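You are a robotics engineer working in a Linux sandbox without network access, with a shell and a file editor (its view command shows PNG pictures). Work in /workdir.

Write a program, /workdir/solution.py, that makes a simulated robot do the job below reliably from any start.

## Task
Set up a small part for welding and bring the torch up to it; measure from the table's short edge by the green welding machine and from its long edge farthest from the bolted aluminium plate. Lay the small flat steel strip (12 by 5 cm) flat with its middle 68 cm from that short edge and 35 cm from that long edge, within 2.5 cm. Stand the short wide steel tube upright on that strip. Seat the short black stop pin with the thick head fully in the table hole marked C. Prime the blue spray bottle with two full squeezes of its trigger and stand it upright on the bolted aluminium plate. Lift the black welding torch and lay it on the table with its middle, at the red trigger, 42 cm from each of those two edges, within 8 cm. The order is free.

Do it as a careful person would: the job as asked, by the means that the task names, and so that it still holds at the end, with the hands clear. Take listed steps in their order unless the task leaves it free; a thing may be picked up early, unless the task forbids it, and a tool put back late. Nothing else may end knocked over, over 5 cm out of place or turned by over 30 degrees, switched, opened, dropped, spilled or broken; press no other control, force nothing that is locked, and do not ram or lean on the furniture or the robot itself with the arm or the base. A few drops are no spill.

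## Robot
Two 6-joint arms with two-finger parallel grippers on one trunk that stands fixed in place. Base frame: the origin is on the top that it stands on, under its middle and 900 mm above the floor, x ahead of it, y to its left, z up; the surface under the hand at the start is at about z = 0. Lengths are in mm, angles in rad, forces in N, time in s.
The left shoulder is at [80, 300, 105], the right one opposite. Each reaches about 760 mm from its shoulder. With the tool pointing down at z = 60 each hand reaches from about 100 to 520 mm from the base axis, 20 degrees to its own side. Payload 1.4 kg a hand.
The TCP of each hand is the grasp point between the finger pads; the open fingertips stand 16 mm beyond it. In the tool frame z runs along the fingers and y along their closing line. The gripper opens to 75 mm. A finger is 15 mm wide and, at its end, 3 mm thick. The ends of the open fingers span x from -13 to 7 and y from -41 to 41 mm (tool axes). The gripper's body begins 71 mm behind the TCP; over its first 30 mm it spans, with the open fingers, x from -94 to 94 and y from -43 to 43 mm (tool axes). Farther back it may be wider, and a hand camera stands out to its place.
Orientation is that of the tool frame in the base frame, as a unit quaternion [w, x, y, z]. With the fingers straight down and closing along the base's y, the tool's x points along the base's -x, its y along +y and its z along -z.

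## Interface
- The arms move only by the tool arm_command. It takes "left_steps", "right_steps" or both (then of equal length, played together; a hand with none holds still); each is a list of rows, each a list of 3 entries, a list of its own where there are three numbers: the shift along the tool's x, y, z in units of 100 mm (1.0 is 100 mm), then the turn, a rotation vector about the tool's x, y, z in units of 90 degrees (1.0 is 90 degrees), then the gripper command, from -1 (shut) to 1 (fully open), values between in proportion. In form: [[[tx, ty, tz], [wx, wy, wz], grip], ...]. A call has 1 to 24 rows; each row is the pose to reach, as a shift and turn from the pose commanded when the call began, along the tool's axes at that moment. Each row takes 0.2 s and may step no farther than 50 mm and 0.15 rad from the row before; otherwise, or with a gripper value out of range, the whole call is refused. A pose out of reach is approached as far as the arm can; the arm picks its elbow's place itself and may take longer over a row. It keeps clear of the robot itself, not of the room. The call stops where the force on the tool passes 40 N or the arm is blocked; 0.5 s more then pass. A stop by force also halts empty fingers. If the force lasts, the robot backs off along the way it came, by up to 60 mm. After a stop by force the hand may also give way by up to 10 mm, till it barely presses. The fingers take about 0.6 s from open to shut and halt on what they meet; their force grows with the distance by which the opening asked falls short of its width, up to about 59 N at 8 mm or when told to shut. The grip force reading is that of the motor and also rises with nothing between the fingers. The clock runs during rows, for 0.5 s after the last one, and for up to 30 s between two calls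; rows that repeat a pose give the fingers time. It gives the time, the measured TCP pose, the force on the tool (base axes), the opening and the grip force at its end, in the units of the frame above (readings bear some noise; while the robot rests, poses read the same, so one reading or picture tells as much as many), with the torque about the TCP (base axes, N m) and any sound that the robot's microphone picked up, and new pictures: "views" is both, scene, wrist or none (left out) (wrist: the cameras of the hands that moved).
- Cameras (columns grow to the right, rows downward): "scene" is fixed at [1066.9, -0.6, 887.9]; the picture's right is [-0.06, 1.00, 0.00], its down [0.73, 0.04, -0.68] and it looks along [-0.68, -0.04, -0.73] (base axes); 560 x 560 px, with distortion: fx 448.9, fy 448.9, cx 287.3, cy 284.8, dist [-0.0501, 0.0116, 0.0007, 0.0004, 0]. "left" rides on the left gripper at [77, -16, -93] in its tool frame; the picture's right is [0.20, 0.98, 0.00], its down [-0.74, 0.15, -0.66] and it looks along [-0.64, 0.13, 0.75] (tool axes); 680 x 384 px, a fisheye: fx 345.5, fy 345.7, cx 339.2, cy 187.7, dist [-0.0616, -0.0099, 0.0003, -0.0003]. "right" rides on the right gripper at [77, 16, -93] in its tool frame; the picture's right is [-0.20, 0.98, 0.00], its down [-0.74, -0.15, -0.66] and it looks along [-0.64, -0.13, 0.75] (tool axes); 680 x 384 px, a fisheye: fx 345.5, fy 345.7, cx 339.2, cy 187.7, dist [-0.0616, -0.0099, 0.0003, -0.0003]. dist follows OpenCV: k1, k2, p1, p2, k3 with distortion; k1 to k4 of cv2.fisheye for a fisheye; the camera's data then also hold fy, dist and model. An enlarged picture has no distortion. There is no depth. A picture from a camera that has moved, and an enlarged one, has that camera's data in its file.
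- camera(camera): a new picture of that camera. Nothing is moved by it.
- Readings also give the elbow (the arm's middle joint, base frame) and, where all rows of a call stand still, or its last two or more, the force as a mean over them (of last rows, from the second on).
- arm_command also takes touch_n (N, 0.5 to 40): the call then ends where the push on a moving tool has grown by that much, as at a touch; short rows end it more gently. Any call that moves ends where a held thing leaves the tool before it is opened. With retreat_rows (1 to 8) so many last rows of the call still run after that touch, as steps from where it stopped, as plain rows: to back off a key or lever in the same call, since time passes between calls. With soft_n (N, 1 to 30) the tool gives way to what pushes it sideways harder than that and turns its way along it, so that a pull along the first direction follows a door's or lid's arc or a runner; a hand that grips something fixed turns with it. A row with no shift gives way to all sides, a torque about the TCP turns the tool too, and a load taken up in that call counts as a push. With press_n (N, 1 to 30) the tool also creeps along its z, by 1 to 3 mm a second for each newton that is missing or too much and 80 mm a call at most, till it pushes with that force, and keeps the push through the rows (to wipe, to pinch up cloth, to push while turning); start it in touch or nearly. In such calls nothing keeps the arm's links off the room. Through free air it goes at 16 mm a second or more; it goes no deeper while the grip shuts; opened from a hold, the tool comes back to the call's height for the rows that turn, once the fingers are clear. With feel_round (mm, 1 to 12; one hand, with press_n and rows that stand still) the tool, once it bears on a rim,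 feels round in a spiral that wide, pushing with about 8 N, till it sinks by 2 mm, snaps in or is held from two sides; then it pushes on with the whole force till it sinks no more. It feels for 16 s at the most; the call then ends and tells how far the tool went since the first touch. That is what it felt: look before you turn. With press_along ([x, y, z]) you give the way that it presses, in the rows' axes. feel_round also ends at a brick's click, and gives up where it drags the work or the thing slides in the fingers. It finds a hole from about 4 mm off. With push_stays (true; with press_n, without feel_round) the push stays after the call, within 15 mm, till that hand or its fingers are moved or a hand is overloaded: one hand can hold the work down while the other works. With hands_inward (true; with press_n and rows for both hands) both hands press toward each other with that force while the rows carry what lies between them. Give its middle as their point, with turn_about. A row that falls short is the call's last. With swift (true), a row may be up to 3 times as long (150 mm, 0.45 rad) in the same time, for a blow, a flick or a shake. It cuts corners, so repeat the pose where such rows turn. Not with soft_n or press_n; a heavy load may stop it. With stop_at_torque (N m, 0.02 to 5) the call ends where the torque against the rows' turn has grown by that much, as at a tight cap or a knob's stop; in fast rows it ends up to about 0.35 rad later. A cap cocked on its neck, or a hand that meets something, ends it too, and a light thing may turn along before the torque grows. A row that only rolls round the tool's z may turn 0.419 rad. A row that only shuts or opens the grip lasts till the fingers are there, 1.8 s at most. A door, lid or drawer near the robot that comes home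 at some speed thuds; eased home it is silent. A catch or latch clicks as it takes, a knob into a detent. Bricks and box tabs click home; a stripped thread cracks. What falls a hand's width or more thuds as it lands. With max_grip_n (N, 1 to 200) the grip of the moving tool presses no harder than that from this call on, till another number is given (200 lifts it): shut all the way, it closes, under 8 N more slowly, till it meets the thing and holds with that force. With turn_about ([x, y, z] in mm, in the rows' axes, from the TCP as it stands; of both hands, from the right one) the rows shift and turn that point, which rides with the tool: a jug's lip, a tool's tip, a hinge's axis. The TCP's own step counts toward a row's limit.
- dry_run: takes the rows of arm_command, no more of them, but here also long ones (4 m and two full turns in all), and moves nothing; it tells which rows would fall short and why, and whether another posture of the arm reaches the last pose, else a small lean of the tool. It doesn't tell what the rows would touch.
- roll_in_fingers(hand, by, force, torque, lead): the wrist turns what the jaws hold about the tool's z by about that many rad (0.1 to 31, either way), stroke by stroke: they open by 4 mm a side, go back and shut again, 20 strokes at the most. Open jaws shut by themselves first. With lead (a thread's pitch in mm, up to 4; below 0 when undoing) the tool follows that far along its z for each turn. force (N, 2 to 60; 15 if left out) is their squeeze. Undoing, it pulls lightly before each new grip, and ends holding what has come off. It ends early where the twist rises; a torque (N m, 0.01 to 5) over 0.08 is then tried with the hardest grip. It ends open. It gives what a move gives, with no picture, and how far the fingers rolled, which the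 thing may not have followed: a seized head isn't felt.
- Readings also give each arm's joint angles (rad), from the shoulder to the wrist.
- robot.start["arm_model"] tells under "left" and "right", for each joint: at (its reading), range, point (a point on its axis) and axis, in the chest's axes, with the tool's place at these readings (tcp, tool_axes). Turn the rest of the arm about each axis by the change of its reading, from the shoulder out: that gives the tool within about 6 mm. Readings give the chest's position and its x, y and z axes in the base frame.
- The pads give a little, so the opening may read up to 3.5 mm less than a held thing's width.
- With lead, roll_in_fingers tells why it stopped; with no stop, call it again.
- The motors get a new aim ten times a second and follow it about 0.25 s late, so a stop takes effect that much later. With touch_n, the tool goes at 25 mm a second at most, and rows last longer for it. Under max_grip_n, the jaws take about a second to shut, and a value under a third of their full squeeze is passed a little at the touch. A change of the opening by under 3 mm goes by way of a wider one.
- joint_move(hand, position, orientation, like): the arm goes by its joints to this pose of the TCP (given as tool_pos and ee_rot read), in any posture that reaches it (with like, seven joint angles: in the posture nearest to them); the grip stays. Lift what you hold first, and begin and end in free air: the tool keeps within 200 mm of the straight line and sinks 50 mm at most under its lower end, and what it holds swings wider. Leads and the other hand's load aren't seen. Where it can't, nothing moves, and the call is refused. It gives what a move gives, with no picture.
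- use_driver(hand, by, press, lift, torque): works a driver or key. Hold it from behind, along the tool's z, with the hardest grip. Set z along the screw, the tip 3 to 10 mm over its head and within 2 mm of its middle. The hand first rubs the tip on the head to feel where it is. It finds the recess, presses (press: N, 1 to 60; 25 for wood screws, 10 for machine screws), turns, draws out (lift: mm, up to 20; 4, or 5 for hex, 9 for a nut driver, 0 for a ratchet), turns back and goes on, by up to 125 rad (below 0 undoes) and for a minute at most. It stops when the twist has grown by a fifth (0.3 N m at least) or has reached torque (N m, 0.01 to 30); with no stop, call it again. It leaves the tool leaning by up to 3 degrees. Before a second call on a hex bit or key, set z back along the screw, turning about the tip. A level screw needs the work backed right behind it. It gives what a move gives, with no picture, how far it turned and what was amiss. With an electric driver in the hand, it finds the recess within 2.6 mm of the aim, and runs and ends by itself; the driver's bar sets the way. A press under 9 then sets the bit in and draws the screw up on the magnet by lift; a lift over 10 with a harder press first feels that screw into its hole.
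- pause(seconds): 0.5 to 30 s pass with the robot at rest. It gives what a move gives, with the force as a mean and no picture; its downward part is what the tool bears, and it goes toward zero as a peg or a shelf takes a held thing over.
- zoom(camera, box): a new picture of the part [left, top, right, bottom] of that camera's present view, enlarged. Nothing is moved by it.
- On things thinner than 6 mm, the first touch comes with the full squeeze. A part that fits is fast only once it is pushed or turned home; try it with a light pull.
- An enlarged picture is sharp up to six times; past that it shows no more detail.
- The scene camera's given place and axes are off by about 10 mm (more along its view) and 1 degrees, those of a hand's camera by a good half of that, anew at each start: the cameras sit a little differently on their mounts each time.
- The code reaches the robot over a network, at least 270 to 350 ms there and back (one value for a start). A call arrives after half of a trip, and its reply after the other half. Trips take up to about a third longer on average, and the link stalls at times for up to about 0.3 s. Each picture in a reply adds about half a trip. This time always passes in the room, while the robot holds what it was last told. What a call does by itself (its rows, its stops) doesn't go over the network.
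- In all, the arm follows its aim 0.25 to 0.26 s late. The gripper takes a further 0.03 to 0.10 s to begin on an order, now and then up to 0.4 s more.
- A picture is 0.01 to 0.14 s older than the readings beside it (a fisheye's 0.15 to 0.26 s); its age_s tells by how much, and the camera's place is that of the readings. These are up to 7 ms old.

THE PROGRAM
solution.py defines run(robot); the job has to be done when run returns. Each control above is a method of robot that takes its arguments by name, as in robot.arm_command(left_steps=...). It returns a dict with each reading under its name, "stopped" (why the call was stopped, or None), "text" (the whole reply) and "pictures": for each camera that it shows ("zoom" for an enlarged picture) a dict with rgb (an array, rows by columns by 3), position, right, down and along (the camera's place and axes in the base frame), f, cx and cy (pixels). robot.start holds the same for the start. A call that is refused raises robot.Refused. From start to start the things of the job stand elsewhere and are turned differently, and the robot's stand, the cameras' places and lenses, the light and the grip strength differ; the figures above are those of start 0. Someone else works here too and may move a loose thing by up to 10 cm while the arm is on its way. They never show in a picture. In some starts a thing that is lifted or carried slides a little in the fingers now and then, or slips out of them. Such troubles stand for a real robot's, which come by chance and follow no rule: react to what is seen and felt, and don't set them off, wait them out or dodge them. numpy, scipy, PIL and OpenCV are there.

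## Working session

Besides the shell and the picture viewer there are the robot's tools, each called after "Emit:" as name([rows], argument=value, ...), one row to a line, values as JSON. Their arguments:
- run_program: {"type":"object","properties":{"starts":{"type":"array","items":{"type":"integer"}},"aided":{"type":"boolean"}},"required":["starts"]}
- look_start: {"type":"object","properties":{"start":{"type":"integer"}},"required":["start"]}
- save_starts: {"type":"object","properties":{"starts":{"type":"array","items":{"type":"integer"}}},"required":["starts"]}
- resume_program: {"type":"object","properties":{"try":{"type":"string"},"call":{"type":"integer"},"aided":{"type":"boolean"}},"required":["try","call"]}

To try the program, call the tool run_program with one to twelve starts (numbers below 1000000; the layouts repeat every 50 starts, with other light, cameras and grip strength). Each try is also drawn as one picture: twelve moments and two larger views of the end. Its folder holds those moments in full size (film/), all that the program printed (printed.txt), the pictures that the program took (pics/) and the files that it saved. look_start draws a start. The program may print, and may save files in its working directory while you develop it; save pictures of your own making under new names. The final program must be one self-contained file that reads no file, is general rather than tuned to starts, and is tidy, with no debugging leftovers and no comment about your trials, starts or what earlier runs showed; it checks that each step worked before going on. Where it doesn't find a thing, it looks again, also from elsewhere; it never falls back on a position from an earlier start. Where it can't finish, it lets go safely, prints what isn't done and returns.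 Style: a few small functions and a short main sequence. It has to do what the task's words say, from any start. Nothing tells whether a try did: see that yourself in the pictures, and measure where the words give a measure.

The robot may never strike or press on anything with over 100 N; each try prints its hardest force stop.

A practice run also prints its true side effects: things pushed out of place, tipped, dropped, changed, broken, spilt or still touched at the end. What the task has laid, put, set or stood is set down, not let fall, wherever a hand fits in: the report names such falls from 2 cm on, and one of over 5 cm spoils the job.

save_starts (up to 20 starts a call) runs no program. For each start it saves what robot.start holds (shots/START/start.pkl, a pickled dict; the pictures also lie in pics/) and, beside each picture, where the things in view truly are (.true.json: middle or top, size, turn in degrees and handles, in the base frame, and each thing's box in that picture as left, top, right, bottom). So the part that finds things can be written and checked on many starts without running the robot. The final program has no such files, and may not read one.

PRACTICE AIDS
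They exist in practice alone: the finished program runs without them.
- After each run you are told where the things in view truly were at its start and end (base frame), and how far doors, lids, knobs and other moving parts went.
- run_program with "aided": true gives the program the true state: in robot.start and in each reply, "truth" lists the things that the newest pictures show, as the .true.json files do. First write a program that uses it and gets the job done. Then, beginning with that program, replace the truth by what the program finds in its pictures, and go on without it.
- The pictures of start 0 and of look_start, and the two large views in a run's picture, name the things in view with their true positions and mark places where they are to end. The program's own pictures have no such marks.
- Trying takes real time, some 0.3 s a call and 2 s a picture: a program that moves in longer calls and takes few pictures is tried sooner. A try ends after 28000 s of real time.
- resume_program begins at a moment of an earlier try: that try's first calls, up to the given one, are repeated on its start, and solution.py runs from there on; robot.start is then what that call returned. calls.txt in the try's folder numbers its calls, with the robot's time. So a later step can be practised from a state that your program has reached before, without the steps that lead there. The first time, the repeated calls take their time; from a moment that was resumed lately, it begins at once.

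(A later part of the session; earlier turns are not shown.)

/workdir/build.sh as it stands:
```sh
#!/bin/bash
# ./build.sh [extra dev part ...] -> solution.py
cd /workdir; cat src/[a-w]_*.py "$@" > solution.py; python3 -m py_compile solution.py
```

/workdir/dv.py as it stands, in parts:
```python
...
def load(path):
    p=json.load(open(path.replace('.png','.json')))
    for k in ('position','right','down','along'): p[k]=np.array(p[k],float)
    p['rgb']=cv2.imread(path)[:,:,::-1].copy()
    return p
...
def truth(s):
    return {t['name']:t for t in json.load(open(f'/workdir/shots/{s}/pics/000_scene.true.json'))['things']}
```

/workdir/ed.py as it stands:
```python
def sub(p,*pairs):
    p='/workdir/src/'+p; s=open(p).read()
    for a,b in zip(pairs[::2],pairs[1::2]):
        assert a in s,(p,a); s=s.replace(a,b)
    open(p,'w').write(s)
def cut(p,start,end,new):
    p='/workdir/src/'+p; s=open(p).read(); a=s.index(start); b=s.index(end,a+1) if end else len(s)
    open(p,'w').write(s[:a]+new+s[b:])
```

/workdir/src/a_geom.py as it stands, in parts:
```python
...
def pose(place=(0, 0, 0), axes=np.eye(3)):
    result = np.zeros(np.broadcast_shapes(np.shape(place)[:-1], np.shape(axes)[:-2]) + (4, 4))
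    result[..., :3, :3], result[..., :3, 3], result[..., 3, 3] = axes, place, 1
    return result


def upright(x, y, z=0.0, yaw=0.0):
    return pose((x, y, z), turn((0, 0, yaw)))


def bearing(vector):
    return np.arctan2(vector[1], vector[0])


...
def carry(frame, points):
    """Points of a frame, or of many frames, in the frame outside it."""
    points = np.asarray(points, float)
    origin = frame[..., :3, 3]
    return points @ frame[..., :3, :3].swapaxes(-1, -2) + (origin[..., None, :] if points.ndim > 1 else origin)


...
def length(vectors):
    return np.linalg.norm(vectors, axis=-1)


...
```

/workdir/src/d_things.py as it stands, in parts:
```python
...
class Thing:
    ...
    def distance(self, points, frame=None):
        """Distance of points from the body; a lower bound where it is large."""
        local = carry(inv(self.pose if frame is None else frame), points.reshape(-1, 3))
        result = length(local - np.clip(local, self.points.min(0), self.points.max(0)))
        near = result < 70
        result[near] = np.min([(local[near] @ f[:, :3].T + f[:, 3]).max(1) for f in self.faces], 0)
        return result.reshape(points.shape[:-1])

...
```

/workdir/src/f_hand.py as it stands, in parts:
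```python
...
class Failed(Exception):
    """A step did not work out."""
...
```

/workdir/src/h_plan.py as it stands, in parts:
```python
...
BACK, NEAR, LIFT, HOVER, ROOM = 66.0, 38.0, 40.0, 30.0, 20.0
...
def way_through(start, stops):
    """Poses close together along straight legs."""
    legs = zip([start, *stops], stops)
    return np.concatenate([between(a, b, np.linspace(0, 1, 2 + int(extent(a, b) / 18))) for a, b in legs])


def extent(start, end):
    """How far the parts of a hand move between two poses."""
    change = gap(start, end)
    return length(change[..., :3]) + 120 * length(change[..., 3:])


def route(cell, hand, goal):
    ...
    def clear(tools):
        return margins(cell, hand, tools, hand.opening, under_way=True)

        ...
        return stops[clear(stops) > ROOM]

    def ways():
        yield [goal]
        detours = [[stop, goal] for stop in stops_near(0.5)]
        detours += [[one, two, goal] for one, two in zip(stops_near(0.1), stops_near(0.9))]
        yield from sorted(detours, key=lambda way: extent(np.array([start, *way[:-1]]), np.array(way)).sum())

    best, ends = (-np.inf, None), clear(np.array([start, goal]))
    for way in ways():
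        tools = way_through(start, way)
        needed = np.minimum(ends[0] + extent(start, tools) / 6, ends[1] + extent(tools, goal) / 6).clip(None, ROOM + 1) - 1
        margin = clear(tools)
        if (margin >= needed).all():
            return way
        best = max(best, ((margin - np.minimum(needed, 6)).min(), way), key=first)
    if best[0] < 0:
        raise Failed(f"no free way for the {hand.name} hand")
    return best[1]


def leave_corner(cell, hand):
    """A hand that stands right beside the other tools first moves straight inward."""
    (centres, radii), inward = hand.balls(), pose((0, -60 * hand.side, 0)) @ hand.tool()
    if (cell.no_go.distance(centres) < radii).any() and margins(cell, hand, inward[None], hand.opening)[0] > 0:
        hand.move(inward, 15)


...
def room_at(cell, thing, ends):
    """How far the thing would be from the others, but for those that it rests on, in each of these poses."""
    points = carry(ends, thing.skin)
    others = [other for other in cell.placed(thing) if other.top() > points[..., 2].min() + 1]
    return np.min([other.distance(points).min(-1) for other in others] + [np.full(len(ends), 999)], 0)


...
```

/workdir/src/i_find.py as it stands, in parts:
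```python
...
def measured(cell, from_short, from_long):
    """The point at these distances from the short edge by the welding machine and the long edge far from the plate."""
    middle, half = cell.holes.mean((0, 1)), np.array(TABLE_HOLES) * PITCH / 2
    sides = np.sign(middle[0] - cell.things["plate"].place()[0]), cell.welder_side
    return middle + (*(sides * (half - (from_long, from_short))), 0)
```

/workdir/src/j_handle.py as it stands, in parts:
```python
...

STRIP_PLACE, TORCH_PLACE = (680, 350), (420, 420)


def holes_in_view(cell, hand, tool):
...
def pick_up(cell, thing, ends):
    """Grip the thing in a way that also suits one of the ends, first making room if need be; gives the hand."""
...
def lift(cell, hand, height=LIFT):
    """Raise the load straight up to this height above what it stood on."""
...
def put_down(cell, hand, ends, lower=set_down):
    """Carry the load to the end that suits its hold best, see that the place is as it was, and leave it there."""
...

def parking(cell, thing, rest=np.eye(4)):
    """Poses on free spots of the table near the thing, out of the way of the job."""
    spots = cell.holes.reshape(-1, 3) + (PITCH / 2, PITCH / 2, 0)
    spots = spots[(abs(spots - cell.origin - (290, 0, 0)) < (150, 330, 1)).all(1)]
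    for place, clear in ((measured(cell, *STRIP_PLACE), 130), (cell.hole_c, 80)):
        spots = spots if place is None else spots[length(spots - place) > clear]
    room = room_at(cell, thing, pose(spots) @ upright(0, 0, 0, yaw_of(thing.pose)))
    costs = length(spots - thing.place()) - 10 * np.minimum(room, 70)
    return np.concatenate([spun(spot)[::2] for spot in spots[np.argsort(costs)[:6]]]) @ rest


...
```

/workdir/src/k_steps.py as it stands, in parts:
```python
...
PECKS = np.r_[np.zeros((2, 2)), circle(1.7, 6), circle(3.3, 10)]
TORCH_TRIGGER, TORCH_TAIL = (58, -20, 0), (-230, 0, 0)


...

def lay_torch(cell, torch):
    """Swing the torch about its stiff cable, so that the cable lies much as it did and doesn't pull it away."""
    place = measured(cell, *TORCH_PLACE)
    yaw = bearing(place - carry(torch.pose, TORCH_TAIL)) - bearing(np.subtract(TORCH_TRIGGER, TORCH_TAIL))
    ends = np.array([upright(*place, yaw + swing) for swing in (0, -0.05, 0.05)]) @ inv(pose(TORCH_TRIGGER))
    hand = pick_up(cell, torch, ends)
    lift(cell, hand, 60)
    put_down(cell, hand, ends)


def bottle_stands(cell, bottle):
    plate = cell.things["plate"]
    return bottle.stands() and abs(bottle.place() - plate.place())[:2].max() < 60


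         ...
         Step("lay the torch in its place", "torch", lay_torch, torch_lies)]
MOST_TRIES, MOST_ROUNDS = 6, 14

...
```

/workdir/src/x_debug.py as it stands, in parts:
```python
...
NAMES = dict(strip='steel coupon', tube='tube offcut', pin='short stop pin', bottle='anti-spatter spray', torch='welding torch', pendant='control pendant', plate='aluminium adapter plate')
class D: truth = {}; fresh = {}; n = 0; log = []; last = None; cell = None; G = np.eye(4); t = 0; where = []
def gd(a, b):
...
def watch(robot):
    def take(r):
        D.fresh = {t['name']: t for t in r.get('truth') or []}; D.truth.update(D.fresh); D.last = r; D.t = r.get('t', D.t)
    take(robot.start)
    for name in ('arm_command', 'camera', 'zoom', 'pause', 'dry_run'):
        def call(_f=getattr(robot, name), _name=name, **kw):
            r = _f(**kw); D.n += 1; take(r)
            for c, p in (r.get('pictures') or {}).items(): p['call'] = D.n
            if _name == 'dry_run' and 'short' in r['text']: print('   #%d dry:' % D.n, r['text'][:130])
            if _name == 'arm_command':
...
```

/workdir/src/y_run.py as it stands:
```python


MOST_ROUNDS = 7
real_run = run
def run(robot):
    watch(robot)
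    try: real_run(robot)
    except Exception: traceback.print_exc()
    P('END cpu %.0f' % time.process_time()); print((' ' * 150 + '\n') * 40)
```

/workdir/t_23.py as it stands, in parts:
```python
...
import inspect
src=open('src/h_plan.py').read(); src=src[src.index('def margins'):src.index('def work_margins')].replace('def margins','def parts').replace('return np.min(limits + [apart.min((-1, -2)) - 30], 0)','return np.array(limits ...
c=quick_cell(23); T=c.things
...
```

```bash
cd /workdir; python - <<'EOF'
from ed import *
cut('h_plan.py', "    best, ends = (-np.inf, None), clear(", "def leave_corner", '''    best, ends = (-np.inf, None), clear(np.array([start, goal]))
    for _ in range(4):
        for way in ways():
            tools = way_through(start, way)
            needed = np.minimum(ends[0] + extent(start, tools) / 6, ends[1] + extent(tools, goal) / 6).clip(None, ROOM + 1) - 1
            margin = clear(tools)
            if (margin >= needed).all():
                return way
            best = max(best, ((margin - np.minimum(needed, 6)).min(), way), key=first)
        if best[0] >= 0:
            return best[1]
    raise Failed(f"no free way for the {hand.name} hand")


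''')
cut('k_steps.py', "def lay_torch", "def bottle_stands", '''def lay_torch(cell, torch):
    ends = torch_ends(cell, torch)
    hand = pick_up(cell, torch, ends)
    lift(cell, hand, 60)
    put_down(cell, hand, ends)


''')
sub('k_steps.py', "TORCH_TRIGGER, TORCH_TAIL = (58, -20, 0), (-230, 0, 0)\n", "")
sub('j_handle.py', "STRIP_PLACE, TORCH_PLACE = (680, 350), (420, 420)\n", "STRIP_PLACE, TORCH_PLACE = (680, 350), (420, 420)\nTORCH_TRIGGER, TORCH_TAIL = (58, -20, 0), (-230, 0, 0)\n",
"def parking(", '''def torch_ends(cell, torch):
    """The torch in its place, swung about its stiff cable, so that the cable lies much as it did and doesn't pull it away."""
    place = measured(cell, *TORCH_PLACE)
    yaw = bearing(place - carry(torch.pose, TORCH_TAIL)) - bearing(np.subtract(TORCH_TRIGGER, TORCH_TAIL))
    return np.array([upright(*place, yaw + swing) for swing in (0, -0.05, 0.05)]) @ inv(pose(TORCH_TRIGGER))


def parking(''',
'''    room = room_at(cell, thing, pose(spots) @''', '''    torch = cell.things["torch"]
    if thing is not torch and torch.pose is not None:
        spots = spots[torch.distance(spots, torch_ends(cell, torch)[0]) > 30 + thing.radius]
    room = room_at(cell, thing, pose(spots) @''')
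EOF
./build.sh src/x_debug.py src/y_run.py; cat lg.sh; OMP_NUM_THREADS=1 timeout 550 python t_plan.py 0 5 16 23 25 2>&1 | cut -c1-170 | tail -40; cat t_plan.py
```

```text
#!/bin/bash
# brief log: only the notable lines
for r in "$@"; do echo "== $r"; grep -v '^ *$' /workdir/runs/$r/printed.txt | grep -E "Looking|NOT|LOST|LYING|stop:|dry:|Trace|Error|END|green|NONE|bearing False|squeeze False|SLID|MOVED" | cut -c1-170; done
0 13s r2 bottle r75 m12 w17 sql20 strip r70 m10 w10 r2 tube r64 m13 w6 r2 pin r56 m15 w18 r2 torch l70 m16 w18 r2 r2 r2
5 17s r2 r3 bottle l75 m15 w16 r2 sqr20 strip r70 m10 w2 tube r64 m13 w6 pin r56 m15 w18 r2 torch l70 m16 w18 r2 r2 r2
16 10s r2 bottle l48 m6 w17 sql20 strip r70 m10 w10 r2 tube r64 m13 w5 r3 pin r56 m14 w18 r2 torch l70 m17 w18 r2
23 13s r3 r3 bottle r48 m0 w17 r2 sqr20 strip r70 m10 w10 r2 tube r64 m13 w6 r2 pin r56 m16 w18 r2 torch l70 m16 w18 r3 r2 r3
25 14s r2 bottle l48 m6 w17 sql20 strip r70 m4 w10 r2 r2 tube r64 m13 w6 r2 pin r56 m14 w18 r2 torch l70 m17 w18 r2
from off import *
G_["P"]=lambda *a:None; Hand.reaches=lambda *a:True
for k in [int(a) for a in sys.argv[1:]] or range(30):
    c=quick_cell(k); T=c.things; c.random=np.random.default_rng(0); c.welder_side=1; c.hole_c=np.array([331.8,-187.4+D.dy,0]); c.holes=grid_points(np.array([-74.6,574.6+D.dy-23*PITCH]),TABLE_HOLES)
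    out=[]; t0=time.time()
    def goto(c,h,g):
        w=route(c,h,g); out.append('r%d'%len(w) if len(w)>1 else ''); put(h,g)
    G_['travel']=goto
    def rest_(c,*hs):
        for h in hs or c.hands: goto(c,h,h.lookouts[-1])
    def mv(c,th,ends,lower=None):
        for _ in range(3):
            ch=choose_grip(c,th,ends)
            if ch: break
            out.append('ROOM('); make_room(c,th,ends); out.append(')')
        h,g,tool=ch; m=end_worths(c,h,th,tool,g.opening,ends,room_at(c,th,ends)); e=ends[m.argmax()]
        out.append('%s %s%d m%.0f w%.0f'%(th.name,h.name[0],g.opening,worth(c,h,(th.pose@g.skew@tool)[None],g.opening)[0],m.max()))
        goto(c,h,backed(th.pose@g.skew@tool,BACK)); put(h,raised(th.pose@tool,LIFT)); h.load,h.hold,o=th,inv(tool),h.opening; h.opening=g.width
        goto(c,h,raised(e,HOVER-min(e[2,3],0))@tool); h.load=None; h.opening=o; th.pose=e; put(h,backed(e@tool,BACK)); rest_(c)
    G_['move_thing']=mv; G_['pick_up']=mv; G_['lift']=G_['put_down']=lambda *a:None
    try:
        rest_(c)
        for s in STEPS:
            if s.work is prime_bottle:
                m,h,tool=best_squeeze(c,T['bottle'].pose); out.append('sq%s%.0f'%(h.name[0],m))
            else: s.work(c,T[s.thing])
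    except Failed as e: out.append('FAILED '+str(e))
    print(k,'%.0fs'%(time.time()-t0),' '.join(o for o in out if o),flush=True)
```

```bash
cd /workdir; python - <<'EOF'
from ed import *
sub('x_debug.py', "        D.fresh = {t['name']: t for t in r.get('truth') or []}; D.truth.update(D.fresh)", """        D.fresh = {t['name']: t for t in r.get('truth') or []}
        for short, name in NAMES.items():
            if name in D.fresh and name in D.truth and 'centre' in D.fresh[name]:
                d = np.subtract(D.fresh[name]['centre'], D.truth[name]['centre']); held = D.cell and any(h.load and h.load.name == short for h in D.cell.hands)
                if length(d) > 7 and not held and short not in D.was: print('#%d MOVED' % D.n, short, d, 'tilt', D.fresh[name].get('tilt'), D.where)
                D.was.add(short) if held else D.was.discard(short)
        D.truth.update(D.fresh)""", "class D: truth = {};", "class D: was = set(); truth = {};")
sub('y_run.py', "MOST_ROUNDS = 7", "MOST_ROUNDS = 6")
EOF
./build.sh src/x_debug.py src/y_run.py
```

```text
(no output)
```

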